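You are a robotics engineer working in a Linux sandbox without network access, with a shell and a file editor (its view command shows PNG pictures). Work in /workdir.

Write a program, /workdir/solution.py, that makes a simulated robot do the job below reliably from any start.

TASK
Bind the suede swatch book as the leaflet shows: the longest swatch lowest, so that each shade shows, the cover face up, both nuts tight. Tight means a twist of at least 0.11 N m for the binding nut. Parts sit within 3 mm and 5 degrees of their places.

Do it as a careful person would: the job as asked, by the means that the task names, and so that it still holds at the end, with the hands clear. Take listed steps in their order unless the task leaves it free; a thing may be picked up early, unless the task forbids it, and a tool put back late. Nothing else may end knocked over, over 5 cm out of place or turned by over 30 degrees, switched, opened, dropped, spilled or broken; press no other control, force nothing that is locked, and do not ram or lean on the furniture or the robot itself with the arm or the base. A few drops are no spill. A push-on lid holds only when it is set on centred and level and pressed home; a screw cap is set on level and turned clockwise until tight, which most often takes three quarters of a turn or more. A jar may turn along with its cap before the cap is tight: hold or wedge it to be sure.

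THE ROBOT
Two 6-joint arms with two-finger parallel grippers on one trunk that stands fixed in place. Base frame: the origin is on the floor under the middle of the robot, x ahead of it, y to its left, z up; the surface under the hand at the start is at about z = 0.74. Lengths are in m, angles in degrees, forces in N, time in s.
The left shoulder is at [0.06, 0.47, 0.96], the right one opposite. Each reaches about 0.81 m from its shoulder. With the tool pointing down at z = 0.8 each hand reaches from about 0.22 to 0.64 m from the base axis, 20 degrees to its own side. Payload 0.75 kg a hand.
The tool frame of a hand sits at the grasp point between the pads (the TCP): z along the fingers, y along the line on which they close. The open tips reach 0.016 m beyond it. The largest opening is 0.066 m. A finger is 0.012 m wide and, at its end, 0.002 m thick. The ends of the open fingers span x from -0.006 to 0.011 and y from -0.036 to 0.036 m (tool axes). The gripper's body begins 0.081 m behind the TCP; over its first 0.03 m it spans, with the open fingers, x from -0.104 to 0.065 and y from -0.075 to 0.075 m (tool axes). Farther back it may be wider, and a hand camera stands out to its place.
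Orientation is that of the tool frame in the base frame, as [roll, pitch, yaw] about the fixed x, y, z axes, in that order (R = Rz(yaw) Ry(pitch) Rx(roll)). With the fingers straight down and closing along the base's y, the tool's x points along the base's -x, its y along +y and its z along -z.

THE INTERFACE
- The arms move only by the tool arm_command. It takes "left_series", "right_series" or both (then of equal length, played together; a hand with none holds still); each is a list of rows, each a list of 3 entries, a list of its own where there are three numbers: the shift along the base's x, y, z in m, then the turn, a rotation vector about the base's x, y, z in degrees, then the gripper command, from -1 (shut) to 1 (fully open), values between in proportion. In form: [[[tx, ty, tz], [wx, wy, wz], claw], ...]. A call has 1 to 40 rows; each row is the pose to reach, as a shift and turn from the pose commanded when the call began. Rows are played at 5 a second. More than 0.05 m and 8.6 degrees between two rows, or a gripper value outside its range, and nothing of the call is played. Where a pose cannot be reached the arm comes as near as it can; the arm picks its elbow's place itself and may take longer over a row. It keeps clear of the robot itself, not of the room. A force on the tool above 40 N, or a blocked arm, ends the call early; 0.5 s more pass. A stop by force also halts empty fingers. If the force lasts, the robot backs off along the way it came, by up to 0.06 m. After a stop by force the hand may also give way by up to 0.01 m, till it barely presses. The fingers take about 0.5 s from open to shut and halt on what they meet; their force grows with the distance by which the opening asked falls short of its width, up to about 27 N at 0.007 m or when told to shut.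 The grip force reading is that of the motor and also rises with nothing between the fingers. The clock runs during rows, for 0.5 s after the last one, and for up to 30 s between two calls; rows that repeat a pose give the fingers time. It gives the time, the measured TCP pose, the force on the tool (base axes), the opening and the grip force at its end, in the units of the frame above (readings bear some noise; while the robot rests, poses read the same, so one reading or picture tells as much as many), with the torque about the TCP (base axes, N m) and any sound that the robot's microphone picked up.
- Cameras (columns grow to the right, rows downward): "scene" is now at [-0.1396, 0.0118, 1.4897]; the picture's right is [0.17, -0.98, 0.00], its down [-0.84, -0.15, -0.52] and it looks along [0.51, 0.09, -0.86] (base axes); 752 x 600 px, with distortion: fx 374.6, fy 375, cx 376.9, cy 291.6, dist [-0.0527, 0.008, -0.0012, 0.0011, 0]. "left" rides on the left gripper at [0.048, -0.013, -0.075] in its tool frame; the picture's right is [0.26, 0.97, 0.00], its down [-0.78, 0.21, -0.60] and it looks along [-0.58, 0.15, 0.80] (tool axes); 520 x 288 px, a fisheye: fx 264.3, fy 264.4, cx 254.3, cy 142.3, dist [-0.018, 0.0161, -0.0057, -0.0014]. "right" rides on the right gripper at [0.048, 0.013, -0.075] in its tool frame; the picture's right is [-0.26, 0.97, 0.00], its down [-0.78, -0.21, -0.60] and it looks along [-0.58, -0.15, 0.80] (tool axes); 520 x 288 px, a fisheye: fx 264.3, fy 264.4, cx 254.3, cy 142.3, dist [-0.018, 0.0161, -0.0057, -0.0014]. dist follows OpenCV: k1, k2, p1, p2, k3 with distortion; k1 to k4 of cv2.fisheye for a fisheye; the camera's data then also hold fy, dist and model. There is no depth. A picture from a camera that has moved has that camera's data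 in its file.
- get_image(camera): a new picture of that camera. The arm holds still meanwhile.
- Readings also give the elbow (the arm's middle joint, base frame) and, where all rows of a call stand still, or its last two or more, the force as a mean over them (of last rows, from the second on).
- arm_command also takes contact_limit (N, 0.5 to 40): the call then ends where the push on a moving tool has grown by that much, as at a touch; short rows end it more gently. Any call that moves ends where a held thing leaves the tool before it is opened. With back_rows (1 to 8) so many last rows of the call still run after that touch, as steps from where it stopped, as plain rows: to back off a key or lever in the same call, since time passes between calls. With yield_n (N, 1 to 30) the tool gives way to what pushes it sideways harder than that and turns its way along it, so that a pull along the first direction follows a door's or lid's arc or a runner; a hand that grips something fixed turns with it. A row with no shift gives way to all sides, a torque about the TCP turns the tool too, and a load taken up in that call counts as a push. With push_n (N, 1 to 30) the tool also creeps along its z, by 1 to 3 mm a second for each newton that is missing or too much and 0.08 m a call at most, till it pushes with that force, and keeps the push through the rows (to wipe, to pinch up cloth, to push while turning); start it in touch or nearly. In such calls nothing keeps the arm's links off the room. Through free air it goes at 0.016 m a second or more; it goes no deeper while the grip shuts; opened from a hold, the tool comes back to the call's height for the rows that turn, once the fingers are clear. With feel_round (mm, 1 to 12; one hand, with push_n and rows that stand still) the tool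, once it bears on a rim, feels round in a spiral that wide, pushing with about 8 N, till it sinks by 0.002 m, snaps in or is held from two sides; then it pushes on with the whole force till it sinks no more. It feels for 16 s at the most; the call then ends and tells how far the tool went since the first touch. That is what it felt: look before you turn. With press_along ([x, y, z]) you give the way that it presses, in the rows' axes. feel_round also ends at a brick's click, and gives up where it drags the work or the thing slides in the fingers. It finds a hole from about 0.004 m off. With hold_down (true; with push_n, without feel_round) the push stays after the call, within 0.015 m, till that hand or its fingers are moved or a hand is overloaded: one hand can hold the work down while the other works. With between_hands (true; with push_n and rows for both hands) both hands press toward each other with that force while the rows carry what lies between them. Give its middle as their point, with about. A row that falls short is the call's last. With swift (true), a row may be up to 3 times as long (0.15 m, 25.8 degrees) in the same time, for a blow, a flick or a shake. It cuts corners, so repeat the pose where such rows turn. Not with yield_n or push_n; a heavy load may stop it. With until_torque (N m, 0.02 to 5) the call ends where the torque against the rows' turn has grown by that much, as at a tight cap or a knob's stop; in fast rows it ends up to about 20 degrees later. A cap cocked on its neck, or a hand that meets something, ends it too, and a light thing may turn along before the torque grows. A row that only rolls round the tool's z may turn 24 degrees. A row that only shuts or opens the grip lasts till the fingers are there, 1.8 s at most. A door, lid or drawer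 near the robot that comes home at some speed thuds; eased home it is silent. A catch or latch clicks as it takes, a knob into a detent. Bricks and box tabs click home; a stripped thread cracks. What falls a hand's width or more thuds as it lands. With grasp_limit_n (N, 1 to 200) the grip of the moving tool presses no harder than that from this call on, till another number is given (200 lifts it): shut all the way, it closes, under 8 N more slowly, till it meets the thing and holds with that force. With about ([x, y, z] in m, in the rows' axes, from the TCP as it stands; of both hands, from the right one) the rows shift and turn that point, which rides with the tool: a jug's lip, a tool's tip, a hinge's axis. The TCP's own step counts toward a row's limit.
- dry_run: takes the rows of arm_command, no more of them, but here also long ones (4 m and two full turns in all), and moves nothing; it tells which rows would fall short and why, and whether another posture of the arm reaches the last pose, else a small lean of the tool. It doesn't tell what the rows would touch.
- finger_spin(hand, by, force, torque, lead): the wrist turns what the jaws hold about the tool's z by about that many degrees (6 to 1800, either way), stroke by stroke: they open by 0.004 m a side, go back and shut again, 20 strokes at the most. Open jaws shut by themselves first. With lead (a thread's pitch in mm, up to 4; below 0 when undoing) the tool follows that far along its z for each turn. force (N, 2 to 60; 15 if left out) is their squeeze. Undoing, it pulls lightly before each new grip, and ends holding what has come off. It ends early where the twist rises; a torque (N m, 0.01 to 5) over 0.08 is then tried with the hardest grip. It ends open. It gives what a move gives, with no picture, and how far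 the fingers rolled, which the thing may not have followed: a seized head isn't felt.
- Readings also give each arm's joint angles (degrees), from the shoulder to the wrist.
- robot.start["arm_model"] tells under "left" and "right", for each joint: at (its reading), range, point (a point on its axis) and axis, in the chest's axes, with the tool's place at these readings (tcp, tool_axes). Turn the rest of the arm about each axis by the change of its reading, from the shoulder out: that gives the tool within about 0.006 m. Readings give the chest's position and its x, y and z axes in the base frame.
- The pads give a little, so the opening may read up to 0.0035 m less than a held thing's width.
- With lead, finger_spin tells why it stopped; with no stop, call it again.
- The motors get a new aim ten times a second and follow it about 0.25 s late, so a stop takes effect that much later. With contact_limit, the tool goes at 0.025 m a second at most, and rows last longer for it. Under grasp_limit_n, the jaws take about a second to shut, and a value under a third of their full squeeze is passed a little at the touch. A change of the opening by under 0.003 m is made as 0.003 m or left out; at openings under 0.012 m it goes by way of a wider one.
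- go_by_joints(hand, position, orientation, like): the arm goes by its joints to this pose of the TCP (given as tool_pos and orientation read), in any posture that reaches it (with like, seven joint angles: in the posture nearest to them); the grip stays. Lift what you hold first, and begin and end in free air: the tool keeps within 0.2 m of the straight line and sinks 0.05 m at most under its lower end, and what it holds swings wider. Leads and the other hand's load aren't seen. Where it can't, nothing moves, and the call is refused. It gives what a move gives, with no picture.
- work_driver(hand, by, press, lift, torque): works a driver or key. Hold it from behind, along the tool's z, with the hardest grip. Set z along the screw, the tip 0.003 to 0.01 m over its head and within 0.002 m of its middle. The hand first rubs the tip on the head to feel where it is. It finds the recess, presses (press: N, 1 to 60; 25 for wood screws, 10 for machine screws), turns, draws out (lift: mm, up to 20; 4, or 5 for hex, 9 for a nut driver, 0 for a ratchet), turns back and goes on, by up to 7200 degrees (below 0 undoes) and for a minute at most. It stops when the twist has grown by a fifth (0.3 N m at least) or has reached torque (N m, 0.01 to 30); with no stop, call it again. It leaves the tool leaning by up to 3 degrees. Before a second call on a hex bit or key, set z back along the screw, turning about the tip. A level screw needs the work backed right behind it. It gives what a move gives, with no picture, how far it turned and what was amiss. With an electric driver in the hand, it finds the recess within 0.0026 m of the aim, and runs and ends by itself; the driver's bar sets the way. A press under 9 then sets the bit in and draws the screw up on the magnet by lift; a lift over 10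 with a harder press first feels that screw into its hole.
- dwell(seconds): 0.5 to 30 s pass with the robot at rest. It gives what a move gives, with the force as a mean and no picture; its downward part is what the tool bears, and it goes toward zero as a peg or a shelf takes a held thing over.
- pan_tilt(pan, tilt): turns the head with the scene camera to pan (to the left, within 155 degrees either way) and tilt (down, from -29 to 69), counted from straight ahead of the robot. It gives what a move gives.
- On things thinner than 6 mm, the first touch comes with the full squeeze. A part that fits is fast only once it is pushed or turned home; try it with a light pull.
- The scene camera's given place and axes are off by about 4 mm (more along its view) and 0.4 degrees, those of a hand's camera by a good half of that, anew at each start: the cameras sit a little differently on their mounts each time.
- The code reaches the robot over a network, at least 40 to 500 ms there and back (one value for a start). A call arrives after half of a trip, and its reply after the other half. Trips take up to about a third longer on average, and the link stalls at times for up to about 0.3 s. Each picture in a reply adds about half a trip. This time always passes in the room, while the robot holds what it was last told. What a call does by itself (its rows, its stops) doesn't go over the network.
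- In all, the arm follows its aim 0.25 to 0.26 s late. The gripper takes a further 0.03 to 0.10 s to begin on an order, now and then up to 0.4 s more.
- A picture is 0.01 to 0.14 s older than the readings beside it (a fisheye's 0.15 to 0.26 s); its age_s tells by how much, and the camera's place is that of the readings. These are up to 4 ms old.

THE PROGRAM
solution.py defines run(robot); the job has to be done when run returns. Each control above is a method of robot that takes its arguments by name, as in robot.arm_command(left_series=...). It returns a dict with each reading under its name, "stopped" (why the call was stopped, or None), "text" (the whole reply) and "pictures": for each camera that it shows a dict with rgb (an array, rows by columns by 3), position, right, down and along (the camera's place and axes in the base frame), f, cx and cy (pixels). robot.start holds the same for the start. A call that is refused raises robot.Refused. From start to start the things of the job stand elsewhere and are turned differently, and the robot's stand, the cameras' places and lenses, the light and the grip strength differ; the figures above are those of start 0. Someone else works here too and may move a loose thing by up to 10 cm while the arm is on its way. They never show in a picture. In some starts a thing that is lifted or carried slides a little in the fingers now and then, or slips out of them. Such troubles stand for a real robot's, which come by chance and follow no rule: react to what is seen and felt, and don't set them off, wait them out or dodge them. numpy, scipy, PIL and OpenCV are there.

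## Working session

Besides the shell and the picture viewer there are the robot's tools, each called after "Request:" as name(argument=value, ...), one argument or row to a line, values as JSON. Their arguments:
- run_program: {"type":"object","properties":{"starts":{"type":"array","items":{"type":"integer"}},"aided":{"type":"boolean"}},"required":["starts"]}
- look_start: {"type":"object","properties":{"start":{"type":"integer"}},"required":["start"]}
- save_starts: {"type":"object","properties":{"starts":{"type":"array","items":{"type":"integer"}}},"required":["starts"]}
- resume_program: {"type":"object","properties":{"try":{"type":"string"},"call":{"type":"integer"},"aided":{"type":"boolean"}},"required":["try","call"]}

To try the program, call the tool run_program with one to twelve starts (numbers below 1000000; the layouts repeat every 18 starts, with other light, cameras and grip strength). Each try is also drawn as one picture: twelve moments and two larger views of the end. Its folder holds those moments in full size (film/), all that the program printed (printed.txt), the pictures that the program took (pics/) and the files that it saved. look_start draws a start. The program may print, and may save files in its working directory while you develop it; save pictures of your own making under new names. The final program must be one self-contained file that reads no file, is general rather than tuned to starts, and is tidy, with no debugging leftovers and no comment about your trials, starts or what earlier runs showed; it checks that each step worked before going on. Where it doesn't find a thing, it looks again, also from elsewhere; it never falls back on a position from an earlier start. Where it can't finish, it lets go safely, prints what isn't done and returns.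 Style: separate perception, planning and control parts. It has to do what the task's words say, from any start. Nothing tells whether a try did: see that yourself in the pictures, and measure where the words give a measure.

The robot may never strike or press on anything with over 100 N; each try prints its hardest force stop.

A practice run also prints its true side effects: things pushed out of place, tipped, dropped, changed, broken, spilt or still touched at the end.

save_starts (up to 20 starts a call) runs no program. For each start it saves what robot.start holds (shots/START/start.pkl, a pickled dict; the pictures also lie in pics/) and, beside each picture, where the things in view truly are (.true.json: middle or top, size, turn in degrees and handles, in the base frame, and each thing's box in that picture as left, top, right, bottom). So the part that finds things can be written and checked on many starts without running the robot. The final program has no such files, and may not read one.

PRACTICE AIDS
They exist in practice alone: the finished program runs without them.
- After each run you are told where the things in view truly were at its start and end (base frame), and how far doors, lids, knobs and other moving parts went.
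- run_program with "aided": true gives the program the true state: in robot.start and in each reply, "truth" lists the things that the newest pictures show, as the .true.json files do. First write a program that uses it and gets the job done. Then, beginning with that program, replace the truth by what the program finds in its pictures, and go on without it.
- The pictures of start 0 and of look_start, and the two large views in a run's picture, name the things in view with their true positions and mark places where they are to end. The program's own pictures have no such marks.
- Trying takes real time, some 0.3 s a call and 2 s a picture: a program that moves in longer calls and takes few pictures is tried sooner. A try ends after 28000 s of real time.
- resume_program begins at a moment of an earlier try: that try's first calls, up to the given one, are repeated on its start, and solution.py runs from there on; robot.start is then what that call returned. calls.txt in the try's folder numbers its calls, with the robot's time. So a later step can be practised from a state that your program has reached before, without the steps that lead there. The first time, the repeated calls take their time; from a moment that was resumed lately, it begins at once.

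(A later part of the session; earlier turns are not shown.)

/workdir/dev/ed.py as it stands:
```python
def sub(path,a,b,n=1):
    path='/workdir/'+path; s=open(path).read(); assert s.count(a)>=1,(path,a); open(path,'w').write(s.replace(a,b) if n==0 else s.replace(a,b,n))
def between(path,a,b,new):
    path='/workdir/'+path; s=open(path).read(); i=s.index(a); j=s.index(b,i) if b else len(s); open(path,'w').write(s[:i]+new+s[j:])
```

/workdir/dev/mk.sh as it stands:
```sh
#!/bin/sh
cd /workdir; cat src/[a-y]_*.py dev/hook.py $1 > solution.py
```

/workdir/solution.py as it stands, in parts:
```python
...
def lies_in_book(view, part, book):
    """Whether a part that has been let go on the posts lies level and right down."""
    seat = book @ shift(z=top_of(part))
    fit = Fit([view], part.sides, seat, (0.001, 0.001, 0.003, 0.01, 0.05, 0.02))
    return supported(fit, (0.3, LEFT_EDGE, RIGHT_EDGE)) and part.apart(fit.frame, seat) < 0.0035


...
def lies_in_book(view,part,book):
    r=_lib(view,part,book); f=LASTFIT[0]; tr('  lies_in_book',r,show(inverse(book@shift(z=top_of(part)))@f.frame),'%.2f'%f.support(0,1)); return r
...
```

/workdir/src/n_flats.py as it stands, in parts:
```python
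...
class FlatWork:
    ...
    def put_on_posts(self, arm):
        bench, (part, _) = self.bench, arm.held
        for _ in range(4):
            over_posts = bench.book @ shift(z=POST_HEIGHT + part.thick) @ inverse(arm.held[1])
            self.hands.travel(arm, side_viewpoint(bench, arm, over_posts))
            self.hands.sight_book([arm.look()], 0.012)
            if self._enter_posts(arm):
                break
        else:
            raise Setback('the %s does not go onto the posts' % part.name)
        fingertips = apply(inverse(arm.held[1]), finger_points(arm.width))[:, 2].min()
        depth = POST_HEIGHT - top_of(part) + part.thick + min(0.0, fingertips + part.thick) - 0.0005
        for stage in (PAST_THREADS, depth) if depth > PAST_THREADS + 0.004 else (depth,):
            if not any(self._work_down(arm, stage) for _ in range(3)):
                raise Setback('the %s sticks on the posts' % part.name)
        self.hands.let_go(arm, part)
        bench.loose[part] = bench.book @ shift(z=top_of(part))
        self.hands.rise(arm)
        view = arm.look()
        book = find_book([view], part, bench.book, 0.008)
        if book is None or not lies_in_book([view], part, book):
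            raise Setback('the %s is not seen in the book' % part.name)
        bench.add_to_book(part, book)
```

```bash
cd /workdir && cat src/c_fit.py src/d_shapes.py src/f_locate.py
```

```text
# ======================================================================================
# Perception: fitting the outlines of known shapes to pictures
# ======================================================================================

def stroke(start, end, outward, group, weight=1.0, spacing=0.002):
    """Points along a straight edge. A row holds place, direction, outward side, weight and group."""
    start, end = np.asarray(start, float), np.asarray(end, float)
    length = np.linalg.norm(end - start)
    count = max(3, int(length / spacing))
    places = start + (end - start) * ((np.arange(count) + 0.5) / count)[:, None]
    return np.hstack([places, np.tile([*(end - start) / length, *outward, weight, group], (count, 1))])


def arc(centre, radius, angles, group, weight=1.0, hole=False):
    """Points along a level circle, in the form that stroke gives."""
    out = np.stack([np.cos(angles), np.sin(angles), 0 * angles], 1)
    return np.hstack([np.asarray(centre) + radius * out, np.cross([0, 0, 1], out), -out if hole else out,
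                      np.tile([weight, group], (len(angles), 1))])


def cylinder(eye, centre, radius, top, foot, group):
    """The outline of an upright cylinder as it is seen from eye."""
    toward = np.arctan2(eye[1] - centre[1], eye[0] - centre[0])
    half = np.arccos(min(1.0, radius / np.hypot(eye[0] - centre[0], eye[1] - centre[1])))
    count = int(10 + 1400 * radius)
    rows = [arc((*centre, top), radius, toward + np.linspace(half, 2 * np.pi - half, count), group)]
    if half > 0.6:
        for angle in (toward - half, toward + half):
            out = np.array([np.cos(angle), np.sin(angle), 0])
            rows.append(stroke((*centre, foot) + radius * out, (*centre, top) + radius * out, out, group))
    return np.vstack(rows)


def nearest_edges(view, pixels, normals, span):
    """How far along its normal each pixel's likeliest edge lies, and how clear that edge is (0 to 1)."""
    offsets = np.arange(-span - 1, span + 1.01, 0.5)
    line = pixels[:, None] + normals[:, None] * offsets[:, None]
    side = normals[:, None, ::-1] * [0.8, -0.8]
    profile = (view.sample(line - side) + view.sample(line) + view.sample(line + side)) / 3
    slope = np.linalg.norm(profile[:, 2:] - profile[:, :-2], axis=2)
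    before, here, after = slope[:, :-2], slope[:, 1:-1], slope[:, 2:]
    contrast = here / (profile[:, 2:-2].mean(2) + 40)
    clear = contrast ** 2 / (contrast ** 2 + 0.06 ** 2) * ((here >= before) & (here > after))
    offsets = offsets[2:-2]
    best = np.arange(len(pixels)), np.argmax(clear * contrast ** 0.35 * np.exp(-(offsets / span) ** 2), 1)
    fine = 0.25 * (after - before)[best] / np.maximum((2 * here - before - after)[best], 1e-6)
    return offsets[best[1]] + np.clip(fine, -0.25, 0.25), clear[best]


class Fit:
    """The pose at which a shape's outline agrees best with some views.

    outline(eye) gives the rows of the outline seen from eye, in the shape's frame; spread
    is how far the pose may be off along and about the axes of that frame.
    """

    def __init__(self, views, outline, guess, spread, spans=(6, 4, 3, 2, 2)):
        self.frame = guess
        prior = np.diag(1 / np.asarray(spread, float) ** 2)
        for span in spans:
            found = [self._matches(view, outline, span) for view in views]
            slopes, misses, clear, weights, groups, self.pixels = (np.concatenate(part) for part in zip(*found))
            off, step = gap(inverse(guess) @ self.frame, np.eye(4)), np.zeros(6)
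            for scale in (span, span / 2, span / 4, span / 4):
                trust = weights * clear / (1 + ((misses - slopes @ step) / scale) ** 2) ** 2 / 0.5 ** 2
                self.cover = np.linalg.inv((slopes.T * trust) @ slopes + prior)
                step = self.cover @ ((slopes.T * trust) @ misses - prior @ off)
            self.frame = self.frame @ nudged(np.eye(4), step)
        self.groups = groups.astype(int)
        self.agree = clear * np.exp(-((misses - slopes @ step) / 0.9) ** 2)

    def _matches(self, view, outline, span):
        rows = outline(apply(inverse(self.frame), view.pose[:3, 3]))
        rows = rows[view.shows(view.pixels(apply(self.frame, rows[:, :3])), span + 1)]
        places, tiny = rows[:, :3], 1e-5
        pixels = view.pixels(apply(self.frame, places))
        moved = np.stack([view.pixels(apply(self.frame, places + tiny * axis)) - pixels for axis in np.eye(3)], 2) / tiny
        normals = np.einsum('nij,nj->ni', moved, rows[:, 3:6])[:, ::-1] * [1, -1]
        normals /= np.linalg.norm(normals, axis=1, keepdims=True) + 1e-9
        slope = np.einsum('ni,nij->nj', normals, moved)
        outward = np.where((slope * rows[:, 6:9]).sum(1, keepdims=True) < 0, -1, 1)
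        misses, clear = nearest_edges(view, pixels, normals * outward, span)
        return np.hstack([slope, np.cross(places, slope)]) * outward, misses, clear, rows[:, 9], rows[:, 10], pixels

    def support(self, *groups):
        """The share of the visible points of these groups that lie on a clear edge; NaN if too few show."""
        chosen = np.isin(self.groups, groups) if groups else np.ones(len(self.groups), bool)
        return float(self.agree[chosen].mean()) if chosen.sum() >= 4 else np.nan

    @property
    def doubt(self):
        return np.sqrt(np.diag(self.cover))


def contrast_along(view, outline, guess, steps, reach):
    """For each step away from guess, how unlike the colours are that the outline parts there."""
    rows = outline(apply(inverse(guess), view.pose[:3, 3]))
    rows = rows[np.argsort(rows[:, 10], kind='stable')][::1 + len(rows) // 160]
    centre = view.pixels(apply(guess, rows[:, :3]))
    normals = (view.pixels(apply(guess, rows[:, :3] + 1e-5 * rows[:, 3:6])) - centre)[:, ::-1] * [1, -1]
    normals *= reach / (np.linalg.norm(normals, axis=1, keepdims=True) + 1e-12)
    pixels = view.pixels(apply(guess @ steps, rows[:, :3]))
    first, second = view.sample(pixels + normals), view.sample(pixels - normals)
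    contrast = np.linalg.norm(first - second, axis=2) / ((first + second).mean(2) / 2 + 40)
    seen = view.shows(pixels) * rows[:, 9]
    return (seen * contrast / (contrast + 0.2)).sum(1) / (seen.sum(1) + 0.1 * rows[:, 9].sum())


def likeliest(views, outline, guess, steps, reach=2.5):
    """The frame, of those that lie the given steps from guess, at which the outline stands out the most."""
    return guess @ steps[np.argmax(sum(contrast_along(view, outline, guess, steps, reach) for view in views))]


def steps_within(x=0.0, y=0.0, z=0.0, yaw=0.0, nod=0.0, pitch=0.001, lever=0.06):
    """A lattice of frames: shifts, turns about z and nods about y."""
    def ticks(most, tick):
        return np.arange(-np.floor(most / tick + 1e-6), most / tick + 1e-6) * tick
    steps = lattice_of(*(ticks(most, pitch) for most in (x, y, z)), ticks(yaw, pitch / lever), ticks(nod, 2 * pitch / lever))
    return pose(about(2, steps[:, 3]) @ about(1, steps[:, 4]), steps[:, :3])


# ======================================================================================
# Perception: the shapes of the parts and of the fingers
# ======================================================================================

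HOLE_X = (-0.023, 0.023)     # the holes and the posts, along a part's x
HOLE_RADIUS = 0.0035
POST_RADIUS = 0.003
POST_HEIGHT = 0.0458
NUT_RADIUS = 0.0096
NUT_HEIGHT = 0.012
BRASS = (0.62, 0.47, 0.16)
LEAFLET_SIZE = (0.42, 0.29)
LEAFLET_LEAN = 0.31          # how far back it lies for each unit of height
LEFT_EDGE, RIGHT_EDGE, HEAD_EDGE, TAIL_EDGE, FIRST, SECOND = range(6)      # the last two: holes or posts


class Flat:
    """A flat part. Its frame lies on its top face, midway between the holes, with x toward the tail.

    Its colour is given relative to the bare mat's; rest is the height at which it is laid out.
    """

    def __init__(self, name, length, colour, rest=MAT_Z + 0.0157, width=0.045, thick=0.0035, head=0.037, bevel=0.0):
        self.name, self.length, self.colour = name, length, np.array(colour, float)
        self.rest, self.width, self.thick, self.bevel = rest, width, thick, bevel
        self.head, self.tail, self.middle = -head, length - head, length / 2 - head

    def reversed(self, frame):
        """The frame that the part would have on the same spot, with its ends exchanged."""
        return frame @ flat_pose(2 * self.middle, 0, 0, np.pi)

    def apart(self, first, second):
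        """How far apart the part's corners are in two frames, whichever way round it lies."""
        corners = apply(first, self.corners())
        return min(np.linalg.norm(apply(end, self.corners()) - corners, axis=1).max() for end in (second, self.reversed(second)))

    def corners(self):
        return np.array([[x, y, 0] for x, y in ((self.head, self.width / 2), (self.tail, self.width / 2),
                                               (self.tail, -self.width / 2), (self.head, -self.width / 2))])

    def sides(self, eye):
        a, b, c, d = self.corners()
        rows = np.vstack([stroke(a, b, (0, 1, 0), LEFT_EDGE), stroke(d, c, (0, -1, 0), RIGHT_EDGE),
                          stroke(a, d, (-1, 0, 0), HEAD_EDGE, 2), stroke(b, c, (1, 0, 0), TAIL_EDGE, 2)])
        return self._with_walls(rows, eye)

    def fixings(self, eye):
        angles = np.arange(16) * np.pi / 8
        return self._with_walls(np.vstack([arc((x, 0, 0), HOLE_RADIUS, angles, FIRST + n, hole=True)
                                           for n, x in enumerate(HOLE_X)]), eye)

    def _with_walls(self, rows, eye):
        """Where a wall shows, the outline is its lower rim, and is less sure."""
        facing = ((eye - rows[:, :3]) * rows[:, 6:9]).sum(1) / eye[2]
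        rows[:, :3] -= self.bevel * rows[:, 6:9] * (facing <= 0.1)[:, None]
        rows[facing > 0.1 * bool(self.bevel), 2] -= self.thick
        rows[facing > 0.1, 9] *= 0.3
        return rows

    def outline(self, eye):
        return np.vstack([self.sides(eye), self.fixings(eye)])


class Board(Flat):
    """The flat part that has posts where the others have holes."""

    def fixings(self, eye):
        return np.vstack([post_outline(post, POST_HEIGHT - self.thick, eye) for post in (0, 1)])


BOARD = Board('back board', 0.180, (0.31, 0.32, 0.34), rest=MAT_Z, thick=0.005)
SWATCHES = [Flat('brown swatch', 0.176, (0.51, 0.39, 0.33)), Flat('red swatch', 0.164, (0.74, 0.37, 0.37)),
            Flat('orange swatch', 0.152, (0.83, 0.52, 0.29)), Flat('beige swatch', 0.140, (0.99, 0.90, 0.77)),
            Flat('green swatch', 0.128, (0.43, 0.53, 0.39)), Flat('blue swatch', 0.116, (0.32, 0.39, 0.57)),
            Flat('grey swatch', 0.104, (0.73, 0.74, 0.77))]
COVER = Flat('front cover', 0.092, (0.28, 0.28, 0.31))
TITLE_X = COVER.tail - 0.009
PLATE = Flat('binding plate', 0.068, BRASS, rest=MAT_Z + 0.015, width=0.020, thick=0.004, head=0.034, bevel=0.0005)
PILE = [BOARD] + SWATCHES + [COVER, PLATE]       # the book, from the bottom up
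NUT = SimpleNamespace(name='nut', width=2 * NUT_RADIUS)


def top_of(part):
    """The height of a part's top face in the book. The book's frame is the board's, but down on the mat."""
    return sum(lower.thick for lower in PILE[:PILE.index(part) + 1])


def post_outline(post, height, eye):
    """Post 0 or 1, in the frame of a part above which it stands this high."""
    return np.vstack([cylinder(eye, (HOLE_X[post], 0), POST_RADIUS, height - 0.001, 0.003, FIRST + post),
                      arc((HOLE_X[post], 0, height), POST_RADIUS - 0.001, np.arange(12) * np.pi / 6, FIRST + post)])


def book_outline(top, posts):
    """The outline of the book and of its bare posts, in the frame of the part that lies uppermost."""
    def outline(eye):
        rows = [top.sides(eye)] + [post_outline(post, POST_HEIGHT - top_of(top), eye) for post in posts]
        if top is PLATE:
            rows.append(COVER.sides(eye + [0, 0, PLATE.thick]))
            rows[-1][:, 2] -= PLATE.thick
        return np.vstack(rows)
    return outline


def leaflet_outline(eye):
    """The leaflet, in a frame at the middle of its foot with x to the back."""
    (wide, high), back = LEAFLET_SIZE, LEAFLET_SIZE[1] * LEAFLET_LEAN
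    a, b, c, d = (0, wide / 2, 0), (back, wide / 2, high), (back, -wide / 2, high), (0, -wide / 2, 0)
    return np.vstack([stroke(a, b, (0, 1, 0), 0, 1, 0.012), stroke(b, c, (0, 0, 1), 1, 1, 0.012),
                      stroke(d, c, (0, -1, 0), 2, 1, 0.012)])


def nut_outline(eye):
    """A nut, in a frame at the middle of its underside."""
    toward = np.arctan2(eye[1], eye[0])
    half = np.arccos(min(1.0, NUT_RADIUS / np.hypot(eye[0], eye[1])))
    dome = arc((0, 0, NUT_HEIGHT - 0.002), NUT_RADIUS - 0.0004, toward + np.linspace(half, 2 * np.pi - half, 24), 0)
    return np.vstack([dome, arc((0, 0, 0), NUT_RADIUS, toward + np.linspace(-half, half, int(14 * half)), 1)])


def finger_corners(opening, side):
    """A fingertip's two corners, and a point up each of the edges that run from them, in the tool's frame."""
    corners = np.array([[0.0097, 0.0002, 0.0169], [-0.0003, -0.0001, 0.0162],
                        [0.0152, 0.0133, -0.0117], [-0.0130, 0.0033, -0.0199]])
    return (corners + [0, opening / 2, 0]) * [1, side, 1]


def fingers_outline(opening):
    rows = []
    for side in (-1, 1):
        near, far, outer, back = finger_corners(opening, side)
        rows += [stroke(near, far, (0, 0, 1), side + 1, 2, 0.001), stroke(far, back, (-1, 0, 0), side + 1),
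                 stroke(near, outer, (0.5, 0.5 * side, 0.7), side + 1)]
    return np.vstack(rows)


def hide_fingers(view, tool, opening):
    reach = np.linspace(0, 1, 10)[:, None]
    for side in (-1, 1):
        near, far, outer, back = finger_corners(opening, side)
        rim = np.vstack([near + 2.6 * (outer - near) * reach[::-1], far + 2.4 * (back - far) * reach])
        pixels = view.pixels(apply(tool, rim))
        wide = pixels[0] + 600 * (pixels[0] - pixels[1]) / np.linalg.norm(pixels[0] - pixels[1])
        shape = np.vstack([pixels, pixels[-1] + [0, 600], wide]).round().astype(np.int32)
        cv2.fillPoly(view.hidden, [shape], 255)
        cv2.polylines(view.hidden, [shape], True, 255, 3)
    view.fingers = view.hidden.copy()


def hide_load(view, part, frame):
    if part is NUT:
        rim = nut_outline(apply(inverse(frame), view.pose[:3, 3]))[:, :3]
    else:
        corners = part.corners()
        rim = np.vstack([np.linspace(a, b, 12) for a, b in zip(corners, np.roll(corners, -1, 0))])
    shape = view.pixels(apply(frame, rim)).round().astype(np.int32)
    cv2.fillPoly(view.hidden, [shape], 255)
    cv2.polylines(view.hidden, [shape], True, 255, 7)


# ======================================================================================
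# Perception: exact poses from a hand's camera
# ======================================================================================

LYING = (0.01, 0.01, 0.0005, 0.004, 0.004, 0.1)      # how far a fit may move a thing that lies level
ANY_WAY = (0.004, 0.003, 0.004, 0.06, 0.12, 0.06)    # one that may be tilted
ASLANT = (0.004, 0.004, 0.004, 0.15, 0.1, 0.06)      # and one that has fallen


def supported(fit, *demands):
    """Whether each demand, a least support and then its groups, is met."""
    return all(fit.support(*groups) >= least for least, *groups in demands)


def shows_flat(fit):
    """Both long edges have to show, and the holes or an end."""
    return (supported(fit, (0.3, LEFT_EDGE), (0.3, RIGHT_EDGE), (0.45, LEFT_EDGE, RIGHT_EDGE))
            and (supported(fit, (0.25, FIRST, SECOND)) or supported(fit, (0.6, HEAD_EDGE, TAIL_EDGE))))


def find_flat(view, part, guess, reach):
    """A loose flat part within reach of guess, or None."""
    if reach:
        middle = shift(part.middle)
        steps = steps_within(reach, reach, yaw=0.1, pitch=max(0.0015, reach / 12))
        guess = likeliest([view], part.outline, guess, middle @ steps @ inverse(middle))
    for spread in (LYING, ANY_WAY):
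        fit = Fit([view], part.outline, guess, spread, (7, 5, 4, 3, 2, 2))
        if shows_flat(fit) and (not reach or supported(fit, (0.12, FIRST, SECOND))):
            return fit.frame
    return None


def find_astray(surveys, part, guess):
    """A flat part near guess that may lie at any height and aslant, from surveys of unlike sides; or None."""
    random, middle = np.random.default_rng(0), shift(part.middle)
    frames = levelled(guess @ middle, MAT_Z + 0.022)[None]
    for scale, off in zip(0.7 ** np.arange(9), np.repeat([0.006, 0.004, 0.002], 3)):
        steps = random.normal(size=(4000, 6)) * [0.015, 0.015, 0.014, 0.2, 0.2, 0.15] * scale
        frames = frames[random.integers(len(frames), size=4000)] @ pose(Rotation.from_rotvec(steps[:, 3:]).as_matrix(), steps[:, :3])
        merits = np.mean([survey.merit(part, end, off=off) for survey in surveys
                          for end in (frames @ inverse(middle), part.reversed(frames @ inverse(middle)))], 0)
        frames = frames[np.argsort(-merits)[:40]]
    views = [survey.view for survey in surveys]
    frame = Fit(views, part.sides, frames[0] @ inverse(middle), ASLANT).frame
    frame = max(frame, part.reversed(frame), key=lambda end: sum(survey.marks(part, end) for survey in surveys))
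    fit = Fit(views, part.outline, frame, ASLANT, (4, 3, 2, 2))
    return fit.frame if merits.max() > 0.25 and shows_flat(fit) else None


def with_load(view):
    """The view with what the fingers hold no longer counted as being in the way."""
    view = copy.copy(view)
    view.hidden = view.fingers
    return view


def find_held(view, part, guess):
    """The flat part between the fingers, which may have slid or nodded there; or None."""
    view = with_load(view)
    fit = Fit([view], part.outline, guess, ANY_WAY)
    if not (shows_flat(fit) and fit.support(FIRST, SECOND) > 0.45):
        guess = likeliest([view], part.outline, guess, steps_within(0.015, 0, 0.003, nod=0.35), 2)
        fit = max(fit, Fit([view], part.outline, guess, ANY_WAY), key=lambda one: np.nan_to_num(one.support()))
    return fit.frame if shows_flat(fit) else None


def find_book(views, top, guess, reach, posts=(0, 1)):
    """The book's frame when the given part lies uppermost and the given posts are bare, or None."""
    outline, guess = book_outline(top, posts), guess @ shift(z=top_of(top))
    steps = steps_within(reach, reach, yaw=min(0.12, 12 * reach), pitch=max(0.001, reach / 12))
    fit = Fit(views, outline, likeliest(views, outline, guess, steps), LYING, (5, 4, 3, 2, 2))
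    ends = (0.35, HEAD_EDGE, TAIL_EDGE) if top is PLATE else (0.27, FIRST, SECOND)
    if not (supported(fit, (0.35, LEFT_EDGE, RIGHT_EDGE), ends, *((0.15, FIRST + post) for post in posts))
            or supported(fit, (0.5, FIRST), (0.5, SECOND))):
        return None
    return levelled(fit.frame @ shift(z=(POST_HEIGHT - top_of(top)) / 2), MAT_Z)


def lies_in_book(view, part, book):
    """Whether a part that has been let go on the posts lies level and right down."""
    seat = book @ shift(z=top_of(part))
    fit = Fit([view], part.sides, seat, (0.001, 0.001, 0.003, 0.01, 0.05, 0.02))
    return supported(fit, (0.3, LEFT_EDGE, RIGHT_EDGE)) and part.apart(fit.frame, seat) < 0.0035


def find_nut(view, guess, reach):
    """A nut that stands at the height of guess, or None."""
    view = with_load(view)
    if reach:
        guess = likeliest([view], nut_outline, guess, steps_within(reach, reach, pitch=max(0.001, reach / 20)))
    fit = Fit([view], nut_outline, guess, (0.004, 0.004, 0.0002, 0.003, 0.003, 1e-4))
    return fit.frame if supported(fit, (0.5, 0), (0.5, 0, 1), (0.2, 1)) else None


def find_nut_on_post(views, tip):
    """The nut on the post whose tip is given, from views of unlike sides; or None."""
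    guess = likeliest(views, nut_outline, tip @ shift(z=-0.005), steps_within(0.001, 0.001, 0.004, pitch=0.0005), 1.5)
    fit = Fit(views, nut_outline, guess, (0.0005, 0.0005, 0.001, 0.003, 0.003, 1e-4), (3, 2, 2))
    return shift(*fit.frame[:3, 3]) if supported(fit, (0.4, 0), (0.4, 0, 1)) else None
```

```bash
cd /workdir && cat src/e_survey.py
```

```text
# ======================================================================================
# Perception: finding things by their colours in a wide picture
# ======================================================================================

def shade_of(colours):
    """Lightness, redness and blueness."""
    log = np.log(np.asarray(colours, np.float32) + 0.02)
    return np.stack([log.mean(-1), log[..., 0] - log[..., 1], log[..., 2] - log[..., 1]], -1)


def likeness(shades, colour):
    """How well shades agree with a colour, from 0 to 1. Brass gleams, so only its hue counts."""
    if np.array_equal(colour, BRASS):
        red, yellow = shades[..., 1], -shades[..., 2]
        return np.clip((yellow - 0.25) / 0.3, 0, 1) * np.exp(-((red - 0.26 * yellow) / 0.13) ** 2)
    return np.exp(-(((shades - shade_of(colour)) / [0.24, 0.11, 0.11]) ** 2).sum(-1))


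def face_pattern(part, height=0.0, off=0.006):
    """Points on the plain portion of a part's face, and points just off each of its sides."""
    inset = min(off, 0.005)
    xs = np.linspace(part.head + inset, (TITLE_X - 0.005 if part is COVER else part.tail) - inset, 8)
    ys = np.linspace(-1, 1, 3) * (part.width / 2 - inset)
    beside = [lattice_of(xs, [side * (part.width / 2 + off)], [height]) for side in (-1, 1)]
    beyond = [lattice_of([x], ys, [height]) for x in (part.head - off, part.tail + off)]
    return lattice_of(xs, ys, [height]), beside + beyond


class Survey:
    """What one picture shows of the bench, to within a centimetre or so."""

    BENCH = lattice_of(np.arange(0.2, 0.8, 0.006), np.arange(-0.45, 0.7, 0.006), [MAT_Z])

    def __init__(self, view, leaflet=None):
        self.view = view
        pixels = view.pixels(self.BENCH)
        colours = view.sample(pixels[view.shows(pixels)])
        pale = colours[np.ptp(colours, axis=1) < 0.25 * colours.max(1)]
        level = np.percentile(pale.mean(1), 80) if len(pale) else 200
        white = pale[np.abs(pale.mean(1) / level - 1) < 0.1]
        self.shades = shade_of(view.smooth / (np.median(white, 0) if len(white) else level))
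        self.leaflet = self._leaflet() if leaflet is None else leaflet

    def _shades(self, points):
        return self.view.sample(self.view.pixels(points), self.shades)

    def _like(self, points, colour):
        pixels = self.view.pixels(points)
        return likeness(self.view.sample(pixels, self.shades), colour) * self.view.shows(pixels)

    def _leaflet(self):
        """The leaflet is a pale rectangle before a darker wall, with dark drawings along its foot."""
        rim = leaflet_outline(None)[::2]
        sides = [rim[:, :3] + off * rim[:, 6:9] for off in (-0.008, 0.008)]
        paper = cv2.morphologyEx(self.shades[..., 0], cv2.MORPH_CLOSE, np.ones((9, 9), np.uint8))
        drawing = lattice_of([0], np.linspace(-0.18, -0.06, 5), [0.04, 0.055])
        drawing[:, 0] = LEAFLET_LEAN * drawing[:, 2]
        best = np.array([0.63, 0.12, 0.0])
        for ticks, pitch in (((17, 34, 4), (0.008, 0.008, 0.04)), ((3, 3, 3), (0.003, 0.003, 0.012))):
            poses = best + lattice_of(*(np.arange(-n, n + 1) for n in ticks)) * pitch
            frames = flat_pose(poses[:, 0], poses[:, 1], MAT_Z, poses[:, 2])
            inner, outer = (self.view.sample(self.view.pixels(apply(frames, side)), paper) for side in sides)
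            dark = -self._shades(apply(frames, drawing))[..., 0]
            best = poses[np.argmax(np.tanh((inner - outer) / 0.15).mean(1) + 0.3 * np.clip(dark / 0.7, 0, 1).mean(1))]
        guess = flat_pose(best[0], best[1], MAT_Z, best[2])
        return Fit([self.view], leaflet_outline, guess, (0.02, 0.02, 1e-4, 1e-4, 1e-4, 0.1), (5, 4, 3, 2)).frame

    def _hidden_by_leaflet(self, points):
        eye, local = apply(inverse(self.leaflet), self.view.pose[:3, 3]), apply(inverse(self.leaflet), points)
        depth, eye_depth = (p[..., 0] - LEAFLET_LEAN * p[..., 2] + 0.008 for p in (local, eye))
        crossing = eye + (local - eye) * (eye_depth / (eye_depth - depth))[..., None]
        return (depth > 0) & (np.abs(crossing[..., 1]) < LEAFLET_SIZE[0] / 2 + 0.01)

    def _seeds(self, z, colour):
        points = self.BENCH + [0, 0, z - MAT_Z]
        like = self._like(points, colour) * ~self._hidden_by_leaflet(points)
        best = np.argsort(-like)[:2500]
        return points[best[like[best] > 0.4]]

    def _search(self, seeds, middle, merit):
        """The frame of the best merit, of those whose point middle lies near a seed."""
        if len(seeds) == 0:
            return None, 0.0
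        seeds = np.unique(np.round(seeds[:, :2] / 0.012), axis=0) * 0.012
        poses = np.hstack([np.repeat(seeds, 36, 0), np.tile(np.arange(36) * np.pi / 18, len(seeds))[:, None]])
        for keep, pitch in ((12, (0.003, 0.003, 0.04)), (1, (0.001, 0.001, 0.015)), (1, None)):
            frames = flat_pose(poses[:, 0], poses[:, 1], 0, poses[:, 2]) @ shift(-middle)
            merits = merit(frames)
            order = np.argsort(-merits)[:keep]
            if pitch is None:
                return frames[order[0]], merits[order[0]]
            poses = (poses[order, None] + lattice_of(*[np.arange(-2, 3)] * 3) * pitch).reshape(-1, 3)

    def _brass(self, frame, points):
        """How much yellower than a neutral ground the picture is about the given points."""
        near = lattice_of([-0.003, 0, 0.003], [-0.003, 0, 0.003], [0])
        return -self._shades(apply(frame, points)[:, None] + near)[..., 2].min(1).mean()

    def _title(self, frames, height):
        """How much the cover's gilt title shows, from 0 to 1."""
        shades = self._shades(apply(frames, lattice_of([TITLE_X], np.linspace(-0.014, 0.014, 5), [height])))
        return np.clip(-shades[..., 2] / 0.25, 0, 1).mean(-1)

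    def marks(self, part, frame):
        """The evidence that the part's head end is where frame has it."""
        if part is BOARD:
            return self._brass(frame, lattice_of(HOLE_X, [0], [0.01, 0.02, 0.03]))
        if part is COVER:
            return self._title(frame, 0)
        near = lattice_of([-0.002, 0, 0.002], [-0.002, 0, 0.002], [0])
        return -self._like(apply(frame, lattice_of(HOLE_X, [0], [0]))[:, None] + near, part.colour).min(1).mean()

    def merit(self, part, frames, z=0.0, off=0.006):
        """How well the part's colour fills its outline in each of the frames, raised by z, and no more than that."""
        face, around = face_pattern(part, z, off)
        outside = np.array([self._like(apply(frames, side), part.colour).mean(1) for side in around])
        inside = self._like(apply(frames, face), part.colour).mean(1)
        if part is COVER:
            inside *= 0.5 + 0.5 * self._title(frames, z)
        return inside - 0.4 * outside.max(0) - 0.6 * outside.mean(0)

    def flat(self, part, z):
        """The frame of a loose part whose top face is at about the height z, or None."""
        frame, best = self._search(self._seeds(z, part.colour), part.middle, lambda frames: self.merit(part, frames, z))
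        if best < 0.4:
            return None
        frame = Fit([self.view], part.sides, frame @ shift(z=z), (0.003, 0.003, 1e-4, 1e-4, 1e-4, 0.04), (2, 2)).frame
        return max(frame, part.reversed(frame), key=lambda end: self.marks(part, end))

    def book(self, top):
        """The book's frame when the given part lies uppermost, or None."""
        if top is BOARD:
            frame = self.flat(BOARD, MAT_Z + BOARD.thick)
            return None if frame is None else frame @ shift(z=-BOARD.thick)
        pile = PILE[1:PILE.index(top) + 1]
        faces = [lattice_of([part.tail - 0.004], [-0.015, 0, 0.015], [MAT_Z + top_of(part)]) for part in pile[:-1]]
        faces.append(face_pattern(top, MAT_Z + top_of(top))[0])
        around = face_pattern(top, MAT_Z + top_of(top))[1]

        def merit(frames):
            like = [self._like(apply(frames, face), part.colour).mean(1) for part, face in zip(pile, faces)]
            outside = np.mean([self._like(apply(frames, side), top.colour).mean(1) for side in around], 0)
            return 0.5 * like[-1] + 0.5 * np.mean(like[:-1] or like, 0) - outside
        frame, best = self._search(self._seeds(MAT_Z + top_of(top), top.colour), top.middle, merit)
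        if best < 0.35:
            return None
        frame = frame @ shift(z=MAT_Z)
        ends = [frame, top.reversed(frame)] if len(pile) == 1 else [frame]
        return max(ends, key=lambda end: self._brass(end, lattice_of(HOLE_X, [0], [0.02, 0.03])))

    def bare(self, points):
        """How much the mat looks bare at the given points, from 0 to 1."""
        pixels = self.view.pixels(points)
        shades = self.view.sample(pixels, self.shades)
        shades[..., 0] = np.minimum(shades[..., 0] + 0.35, 0)
        return likeness(shades, (0.98, 0.98, 0.98)) * self.view.shows(pixels) * ~self._hidden_by_leaflet(points)

    def nuts(self):
        """The frames of the brass nuts that stand on the mat, the clearest first."""
        seeds = self._seeds(MAT_Z + 0.008, BRASS)
        spots = (seeds[:, None] + lattice_of([-0.002, 0, 0.002], [-0.002, 0, 0.002], [0])).reshape(-1, 3)
        circle = arc((0, 0, 0), 1, np.arange(12) * np.pi / 6, 0)[:, :3]
        inner = self._like(spots[:, None] + 0.005 * circle, BRASS).mean(1)
        rim = self._like(spots[:, None] + 0.018 * circle, BRASS).max(1)
        ground = np.sort(self.bare(spots[:, None] + 0.022 * circle), 1)[:, -6:].mean(1)
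        merits, found = (inner - 0.7 * rim) * ground, []
        for index in np.argsort(-merits):
            if merits[index] > 0.3 and all(np.linalg.norm(spots[index, :2] - nut[:2, 3]) > 0.017 for nut in found):
                found.append(shift(*spots[index, :2], MAT_Z))
        return found
```

```bash
cd /workdir/dev && python3 - <<'E'
from ed import *
sub('src/n_flats.py',"lies_in_book([view], part, book)","lies_in_book(view, part, book)")
E
cd /workdir && dev/mk.sh dev/none.py && grep -n "lies_in_book" solution.py; cat src/h_plan.py
```

```text
968:def lies_in_book(view, part, book):
1998:        if book is None or not lies_in_book(view, part, book):
2381:_lib=lies_in_book
2382:def lies_in_book(view,part,book):
2383:    r=_lib(view,part,book); f=LASTFIT[0]; tr('  lies_in_book',r,show(inverse(book@shift(z=top_of(part)))@f.frame),'%.2f'%f.support(0,1)); return r


# ======================================================================================
# Planning: what stands on the bench, and the room that a hand takes
# ======================================================================================

TIP = np.array([0.0047, 0, 0.0165])      # midway between the fingertips, in the tool's frame
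CARRY_Z = MAT_Z + POST_HEIGHT + 0.03     # fingertips and loads travel at least this high
HOPELESS = 60.0                          # a plan that costs more isn't tried
STROKE = np.radians(310)                 # how far the wrist rolls at one go
SPARE = 0.016                            # the jaws open this much wider than what they take


class Block:
    """A box between two corners in a frame; lean shears it along x as it rises."""

    def __init__(self, frame, low, high, lean=0.0):
        self.frame, self.low, self.high, self.lean = frame, np.array(low), np.array(high), lean

    def clearance(self, points):
        local = apply(inverse(self.frame), points)
        local[..., 0] -= self.lean * local[..., 2]
        return np.maximum(self.low - local, local - self.high).max(-1)

    def footprint(self):
        return apply(self.frame, lattice_of(*zip(self.low, self.high)))[:, :2]


ROBOT = Block(np.eye(4), (-1, -1, 0), (0.21, 1, 0.84))       # the arms keep their hands out of this


def flat_block(part, frame):
    return Block(frame, (part.head, -part.width / 2, -part.thick), (part.tail, part.width / 2, 0))


def flat_points(part):
    return lattice_of(np.linspace(part.head, part.tail, 13), np.linspace(-0.5, 0.5, 3) * part.width, [-part.thick])


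def stand_under(part, frame):
    """The base and the two rails on which a part is laid out."""
    middle = levelled(frame @ shift(part.middle), MAT_Z)
    length, width, rail, gauge = (0.17, 0.04, 0.0055, 0.0135) if part is PLATE else (0.09, 0.075, 0.01, 0.028)
    return [Block(middle, (-length / 2, -width / 2, 0), (length / 2, width / 2, 0.006))] + [
        Block(middle, (x - rail / 2, -width / 2, 0), (x + rail / 2, width / 2, part.rest - MAT_Z)) for x in (-gauge, gauge)]


def finger_points(opening):
    rows = []
    for side in (-1, 1):
        near, far, outer, back = finger_corners(opening, side)
        edges = np.vstack([np.linspace(near, far, 3), np.linspace(near, outer, 6), np.linspace(far, back, 6)])
        rows += [edges, edges + [0, side * 0.002, 0]]
    return np.vstack(rows)


BODY = np.vstack([lattice_of(np.linspace(-0.035, 0.035, 4), np.linspace(-0.075, 0.075, 8), [-0.075]),
                  lattice_of([-0.035, 0.035], [-0.075, 0.075], [-0.13]),
                  lattice_of(np.linspace(-0.11, -0.05, 4), [-0.025, 0, 0.025], [-0.081]),
                  lattice_of([-0.11, 0.065], [-0.025, 0.025], [-0.135, -0.072]),
                  lattice_of([-0.04, 0.04], [-0.04, 0.04], [-0.2])])
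EXTREMES = np.array([[0, -0.035, 0.016], [0, 0.035, 0.016], [-0.11, 0, -0.072], [0.065, 0, -0.072],
                     [0, -0.08, -0.075], [0, 0.08, -0.075]])


def hand_points(arm):
    """Points all over the hand and the flat part that it may hold, in the tool's frame."""
    load = [apply(arm.held[1], flat_points(arm.held[0]))] if arm.held and arm.held[0] in PILE else []
    return np.vstack([BODY, finger_points(arm.width)] + load)


def forearm_frame(arm, tool):
    """A frame at the elbow, with z toward the wrist."""
    _, axes, points = arm.kin.chain(arm.calibration.joints(tool) + arm.calibration.values[:6])
    along = (points[3] - points[2]) / arm.kin.fore
    return arm.calibration.stand @ pose(np.stack([np.cross(axes[2], along), axes[2], along], 1), points[2])


def arm_blocks(arm, tool):
    """Boxes round an arm from the elbow on, with its fingers shut."""
    return [Block(tool, (-0.02, -0.025, -0.08), (0.02, 0.025, 0.0)),
            Block(tool, (-0.11, -0.025, -0.135), (0.065, 0.025, -0.072)),
            Block(tool, (-0.035, -0.075, -0.135), (0.035, 0.075, -0.075)),
            Block(tool, (-0.04, -0.04, -arm.kin.hand - 0.03), (0.04, 0.04, -0.135)),
            Block(forearm_frame(arm, tool), (-0.035, -0.035, 0), (0.035, 0.035, arm.kin.fore))]


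class Bench:
    """Where things are believed to be, in the world frame."""

    def __init__(self):
        self.leaflet = self.book = None
        self.top = BOARD
        self.loose = {}          # the frames of the flat parts that aren't in the book or in a hand
        self.nuts = []           # those of the nuts on the mat
        self.capped = {}         # for each post with a nut on, the height of that nut's underside in the book
        self.stands = {}         # the blocks on which each flat part was laid out
        self.holder = []         # the blocks of an arm that holds the book down

    @property
    def unbound(self):
        """The flat parts that are still to go into the book, in their order."""
        return PILE[PILE.index(self.top) + 1:]

    @property
    def bare_posts(self):
        return [post for post in (0, 1) if post not in self.capped]

    def post_tip(self, post):
        return self.book @ shift(HOLE_X[post], 0, POST_HEIGHT)

    def note(self, part, frame):
        """Takes note of a thing that has been set down."""
        if part is BOARD:
            self.book = levelled(frame, MAT_Z)
        elif part is NUT:
            self.nuts.append(shift(*frame[:2, 3], MAT_Z))
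        else:
            self.loose[part] = frame

    def add_to_book(self, part, book):
        self.top, self.book = part, book
        self.loose.pop(part, None)

    def with_holder(self, blocks):
        bench = copy.copy(self)
        bench.holder = blocks
        return bench

    def shift_all_but_book(self, offset):
        self.leaflet = offset @ self.leaflet
        self.loose = {part: offset @ frame for part, frame in self.loose.items()}
        self.nuts = [offset @ nut for nut in self.nuts]
        for blocks in self.stands.values():
            for block in blocks:
                block.frame = offset @ block.frame

    def tall_blocks(self):
        wide, high = LEAFLET_SIZE
        return [Block(self.leaflet, (-0.005, -wide / 2, 0), (0.14, wide / 2, high), LEAFLET_LEAN),
                Block(self.leaflet, (0.135, -1, 0), (1, 1, 1))] + self.holder

    def book_blocks(self):
        """The posts first, then the pile."""
        if self.book is None:
            return []
        pile = PILE[:PILE.index(self.top) + 1]
        posts = Block(self.book, (HOLE_X[0] - 0.009, -0.009, 0), (HOLE_X[1] + 0.009, 0.009, POST_HEIGHT + 0.005))
        return [posts] + [flat_block(part, self.book @ shift(z=top_of(part))) for part in pile]

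    def blocks(self, without=None, book=True):
        """Everything that a hand must keep clear of, but for one flat part or nut."""
        blocks = self.tall_blocks() + [block for stand in self.stands.values() for block in stand]
        blocks += [flat_block(part, frame) for part, frame in self.loose.items() if part is not without]
        blocks += [Block(nut, (-0.01, -0.01, 0), (0.01, 0.01, NUT_HEIGHT)) for nut in self.nuts if nut is not without]
        return blocks + (self.book_blocks() if book else [])

    def bears(self, stand):
        """Whether a flat part lies over a stand."""
        return any(stand[0].clearance(levelled(frame @ shift(part.middle), MAT_Z)[:3, 3][None])[0] < 0.02
                   for part, frame in self.loose.items())

    def floor_under(self, part, frame):
        """The height of what a flat part would rest on, were it set down where frame is."""
        middle = apply(frame, [[part.middle, 0, 0]])
        blocks = [block for stand in self.stands.values() for block in stand[:1]]
        over_stand = any(block.clearance(middle * [1, 1, 0] + [0, 0, MAT_Z + 0.003])[0] < 0 for block in blocks)
        return part.rest if over_stand else MAT_Z

    def on_table(self, points):
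        """Which points lie among the things that are known to stand on the table."""
        known = [block for stand in self.stands.values() for block in stand] + self.book_blocks()
        hull = cv2.convexHull(np.vstack([block.footprint() for block in known]).astype(np.float32))[:, 0]
        edges, spokes = np.roll(hull, -1, 0) - hull, points[..., None, :2] - hull
        inside = (edges[:, 0] * spokes[..., 1] - edges[:, 1] * spokes[..., 0]) / np.linalg.norm(edges, axis=1)
        return inside.min(-1) > -0.015


def clearance(blocks, points):
    """The least room between some blocks and each set of points."""
    low, high = points.reshape(-1, 3).min(0), points.reshape(-1, 3).max(0)
    room = np.full(points.shape[:-2], 0.05)
    for block in blocks:
        corners = block.footprint()
        if (corners.min(0) < high[:2] + 0.05).all() and (corners.max(0) > low[:2] - 0.05).all():
            room = np.minimum(room, block.clearance(points).min(-1))
    return room


# ======================================================================================
# Planning: grasps, places and ways
# ======================================================================================

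def over(value, easy, scale):
    return (np.maximum(value - easy, 0) / scale) ** 2


def hand_pose(x, y, z, yaw, lean=0.0, cant=0.0):
    """The tool's pose for fingertips at x, y, z, with the camera toward yaw and the hand leaning away from it."""
    x, y, z, yaw, lean, cant = np.broadcast_arrays(x, y, z, yaw, lean, cant)
    rotation = about(2, yaw) @ about(0, cant) @ about(1, -lean) @ np.diag([1.0, -1, -1])
    return pose(rotation, np.stack([x, y, z], -1)) @ shift(*-TIP)


def posture_cost(arm, tools):
    """A stretched arm moves coarsely; a straight wrist, a joint near its limit or a hand near the robot is no better."""
    joints = arm.calibration.joints(tools)
    stretch, margin = arm.kin.stretch(joints + arm.calibration.values[:6]), arm.kin.margin(joints)
    cost = over(stretch, 0.5, 0.045) + over(-joints[..., 4], -0.8, 0.25) + over(-margin, -0.25, 0.1)
    room = ROBOT.clearance(apply(tools, EXTREMES)).min(-1)
    cost += over(-room, -0.02, 0.01) + sum(8 * np.exp(-((joints - bad) ** 2).sum(-1) / 0.3 ** 2) for bad in arm.shunned)
    return np.where((stretch < 0.594) & (margin > 0.1) & (joints[..., 4] > 0.33) & (room > 0), cost, np.inf)


def crowding_cost(blocks, tools, opening):
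    body, fingers = apply(tools, BODY), apply(tools, finger_points(opening))
    room = np.minimum(clearance(blocks, body), body[..., 2].min(-1) - MAT_Z)
    return (over(-room, -0.015, 0.006) + over(-clearance(blocks, fingers), -0.004, 0.0018)
            + over(-fingers[..., 2].min(-1), -MAT_Z, 0.0004))


def flat_grasps(part, places=None, shallow=(0, 1)):
    """Grasps across a flat part by its edges, in the part's frame, and how little each is liked.

    The fingertips of a shallow grasp stay clear of what the part lies on.
    """
    if places is None:
        places = [0] if part is PLATE else np.arange(-0.024, min(part.tail - 0.015, 0.065), 0.004)
    cants = np.radians([0, -6, 6, -12, 12] if part is PLATE else [0])
    x, yaw, lean, cant, shallow = lattice_of(places, [0, np.pi], np.radians([-10, 0, 10, 20, 25, 30]), cants, shallow).T
    skew = np.abs(np.sin(cant)) * part.width / 2
    depth = np.where(shallow, -0.0004 - 0.005 * np.abs(np.sin(lean)) - skew, 0.0012 + 0.4 * skew)
    ahead = -x * np.cos(yaw)
    cost = (((lean - 0.38) / 0.4) ** 2 + (cant / 0.15) ** 2 + (x / 0.05) ** 2 + ((x - part.middle) / 0.09) ** 2
            + over(ahead, 0.015, 0.02) + shallow * (3 + 1e5 * skew))
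    return hand_pose(x, 0, -part.thick - depth, yaw, lean, cant), cost


def best_transfer(bench, arms, part, frame, goal, book=True):
    """The cheapest (cost, arm, grasp) that takes a flat part from frame to goal; book says if it's in the way there."""
    grasps, liking = flat_grasps(part)
    opening, best = part.width + SPARE, (np.inf, None, None)
    here, there = bench.blocks(part, book=part is not BOARD), bench.blocks(part, book=book)
    for arm in arms:
        cost = liking + 0.5 * posture_cost(arm, frame @ grasps) + posture_cost(arm, goal @ grasps)
        able = np.isfinite(cost)
        if able.any():
            cost[able] += (crowding_cost(here, frame @ grasps[able], opening)
                           + crowding_cost(there, goal @ grasps[able], opening))
            best = min(best, (cost.min(), arm, grasps[np.argmin(cost)]), key=lambda option: option[0])
    return best


def seat_of(book, part):
    """Where a part is let go on the posts: a little above its place, for the fingertips reach below it."""
    return book @ shift(z=top_of(part) + 0.005)


def best_binding(bench, arms, part, frame):
    """The cheapest (cost, arm, grasp, frame) that takes a flat part to the posts; the plate fits either way round."""
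    ends = [frame, part.reversed(frame)] if part is PLATE else [frame]
    options = [(*best_transfer(bench, arms, part, end, seat_of(bench.book, part), book=False), end) for end in ends]
    return min(options, key=lambda option: option[0])


def free_frames(bench, part, book=True):
    """Frames in which a flat part could lie on the mat with room to spare, and how much room."""
    x, y, yaw = lattice_of(np.arange(0.27, 0.56, 0.012), np.arange(-0.2, 0.4, 0.012), np.arange(24) * np.pi / 12).T
    frames = flat_pose(x, y, MAT_Z + part.thick, yaw)
    frames = frames[bench.on_table(apply(frames, part.corners())).all(1)]
    points = apply(frames, flat_points(part) + [0, 0, 0.002])
    room = clearance([Block(block.frame, block.low - [0, 0, 0.03], block.high + [0, 0, 0.03], block.lean)
                      for block in bench.blocks(part, book)], points)
    return frames[room > 0.012], room[room > 0.012]


def free_stands(bench, part):
    """Frames in which a flat part could lie on an empty stand of its kind."""
    empty = [stand[0].frame for owner, stand in bench.stands.items()
             if (owner is PLATE) == (part is PLATE) and not bench.bears(stand)]
    return [spot @ flat_pose(0, 0, part.rest - MAT_Z + part.thick, yaw) @ shift(-part.middle)
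            for spot in empty for yaw in (0, np.pi)]


def best_staging(bench, arms, part, frame):
    """(arm, grasp, goal) that sets a flat part down where it can be taken to the posts from, or None."""
    on_mat, _ = free_frames(bench, part)
    grasps, liking = flat_grasps(part, [0.0], [1])
    reach = sum(np.minimum((liking + posture_cost(arm, on_mat[:, None] @ grasps)).min(1), 50) for arm in arms)
    best, least = None, HOPELESS
    for goal in free_stands(bench, part) + list(on_mat[np.argsort(reach)[:60:4]]):
        cost, arm, grasp = best_transfer(bench, arms, part, frame, goal)
        if cost < least:
            cost += best_binding(bench, arms, part, goal)[0]
            if cost < least:
                best, least = (arm, grasp, goal), cost
    return best


def best_viewpoints(bench, arms, place):
    """An arm, and two poses of it for looks down at a place from unlike sides."""
    yaw, lean = lattice_of(np.arange(12) * np.pi / 6, [0.35, 0.0]).T
    off = 0.067 - 0.09 * lean
    tools = hand_pose(place[0] + off * np.cos(yaw), place[1] + off * np.sin(yaw), CARRY_Z + 0.02, yaw, lean)
    eyes = (tools @ arms[0].calibration.mount)[:, :3, 3]
    alike = over(-np.linalg.norm(eyes - eyes[:, None], axis=2), -0.07, 0.015)
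    single = crowding_cost(bench.blocks(), tools, Arm.OPENING) + (lean == 0)
    costs = np.array([posture_cost(arm, tools) + single for arm in arms])
    pairs = 1.01 * costs[:, :, None] + costs[:, None, :] + alike
    arm, first, second = np.unravel_index(np.argmin(pairs), pairs.shape)
    return arms[arm], tools[[first, second]]


def side_viewpoint(bench, arm, over_posts):
    """A tool pose near the one given, from which the camera sees both posts past the fingers and their load."""
    x, y, z, yaw = lattice_of(np.arange(-0.075, 0.076, 0.015), np.arange(-0.105, 0.106, 0.015), [0.03, 0.05, 0.07],
                              np.radians([0, -30, 30, -60, 60])).T
    tools = bench.book @ flat_pose(x, y, z, yaw) @ inverse(bench.book) @ over_posts
    into_camera = inverse(tools @ arm.calibration.mount) @ bench.book
    low = top_of(bench.top)

    def hidden(points):
        return 1 - arm.last_view.shows(arm.last_view.image_of(apply(into_camera, points)), 5).mean(1)
    around_posts = lattice_of([-0.031, -0.015, 0.015, 0.031], [-0.008, 0.008], [(low + POST_HEIGHT) / 2, POST_HEIGHT])
    edges = lattice_of(np.linspace(-0.04, 0.05, 7), [-0.026, 0.026], [low])
    swing = np.abs(arm.calibration.joints(tools) - arm.calibration.joints(over_posts)).max(1)
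    cost = (30 * hidden(around_posts) + 6 * hidden(edges) + (x ** 2 + y ** 2 + z ** 2) / 0.1 ** 2 + yaw ** 2
            + 0.3 * posture_cost(arm, tools) + over(swing, 1.4, 0.05) + 3 * ~bench.on_table(tools[:, :3, 3]))
    best = np.argsort(cost)[:200]
    halfway = bench.book @ flat_pose(x / 2, y / 2, z / 2, yaw / 2)[best] @ inverse(bench.book) @ over_posts
    room = np.minimum(*(clearance(bench.tall_blocks(), apply(way, hand_points(arm))) for way in (tools[best], halfway)))
    return tools[best[np.argmin(cost[best] + over(-room, -0.025, 0.005))]]


def way_between(arm, start, end, winding, pull_in, rise, count=41):
    """Tool poses along which the wrist swings round the shoulder while the hand keeps its lean."""
    s = np.linspace(0, 1, count)
    bulge = np.sin(np.pi * s)
    headings = [np.arctan2(tool[1, 1], tool[0, 1]) for tool in (start, end)]
    leans = [about(2, -heading) @ tool[:3, :3] for heading, tool in zip(headings, (start, end))]
    sweep = wrap(headings[1] - headings[0]) + 2 * np.pi * winding
    easing = Rotation.from_rotvec(s[:, None] * turn_of(leans[1] @ leans[0].T)).as_matrix()
    rotations = about(2, headings[0] + s * sweep) @ easing @ leans[0]
    first, last = (complex(*(tool[:3, 3] - arm.kin.hand * tool[:3, 2] - arm.kin.shoulder)[:2]) for tool in (start, end))
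    wrist = ((abs(first) + s * (abs(last) - abs(first)) - pull_in * bulge)
             * np.exp(1j * (np.angle(first) + s * np.angle(last / first))))
    places = np.stack([wrist.real, wrist.imag, 0 * s], 1) + arm.kin.shoulder + arm.kin.hand * rotations[:, :, 2]
    places[:, 2] = start[2, 3] + s * (end[2, 3] - start[2, 3]) + rise * bulge
    return pose(rotations, places)


def best_way(bench, arm, end):
    """Joints along a way through free air to the given tool pose, or None."""
    points, best, least = hand_points(arm), None, np.inf
    for winding, pull_in, rise in lattice_of([0, -1, 1], [0, 0.06, 0.13, -0.06], [0.01, 0.06, 0.14]):
        tools = way_between(arm, arm.tool, end, winding, pull_in, rise)
        joints = arm.calibration.joints(tools)
        if np.abs(np.diff(joints, axis=0)).max() > 0.6 or arm.kin.margin(joints[3:]).min() < 0.02:
            continue
        room = np.minimum(clearance(bench.tall_blocks() + bench.book_blocks()[:1], apply(tools, points)),
                          ROBOT.clearance(apply(tools, EXTREMES)).min(-1))
        wanted = np.minimum(0.025, min(room[0], room[-1]) + 0.04 * np.sin(np.linspace(0, np.pi, len(room))))
        cost = over(wanted - room, 0, 0.004).max() + 8 * abs(pull_in) + 8 * rise + over(-joints[:, 4].min(), -0.5, 0.2)
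        if arm.held:
            cost += 3 * np.mean(~bench.on_table(tools[:, :3, 3]))
        if cost < least:
            best, least = joints, cost
    return best
```

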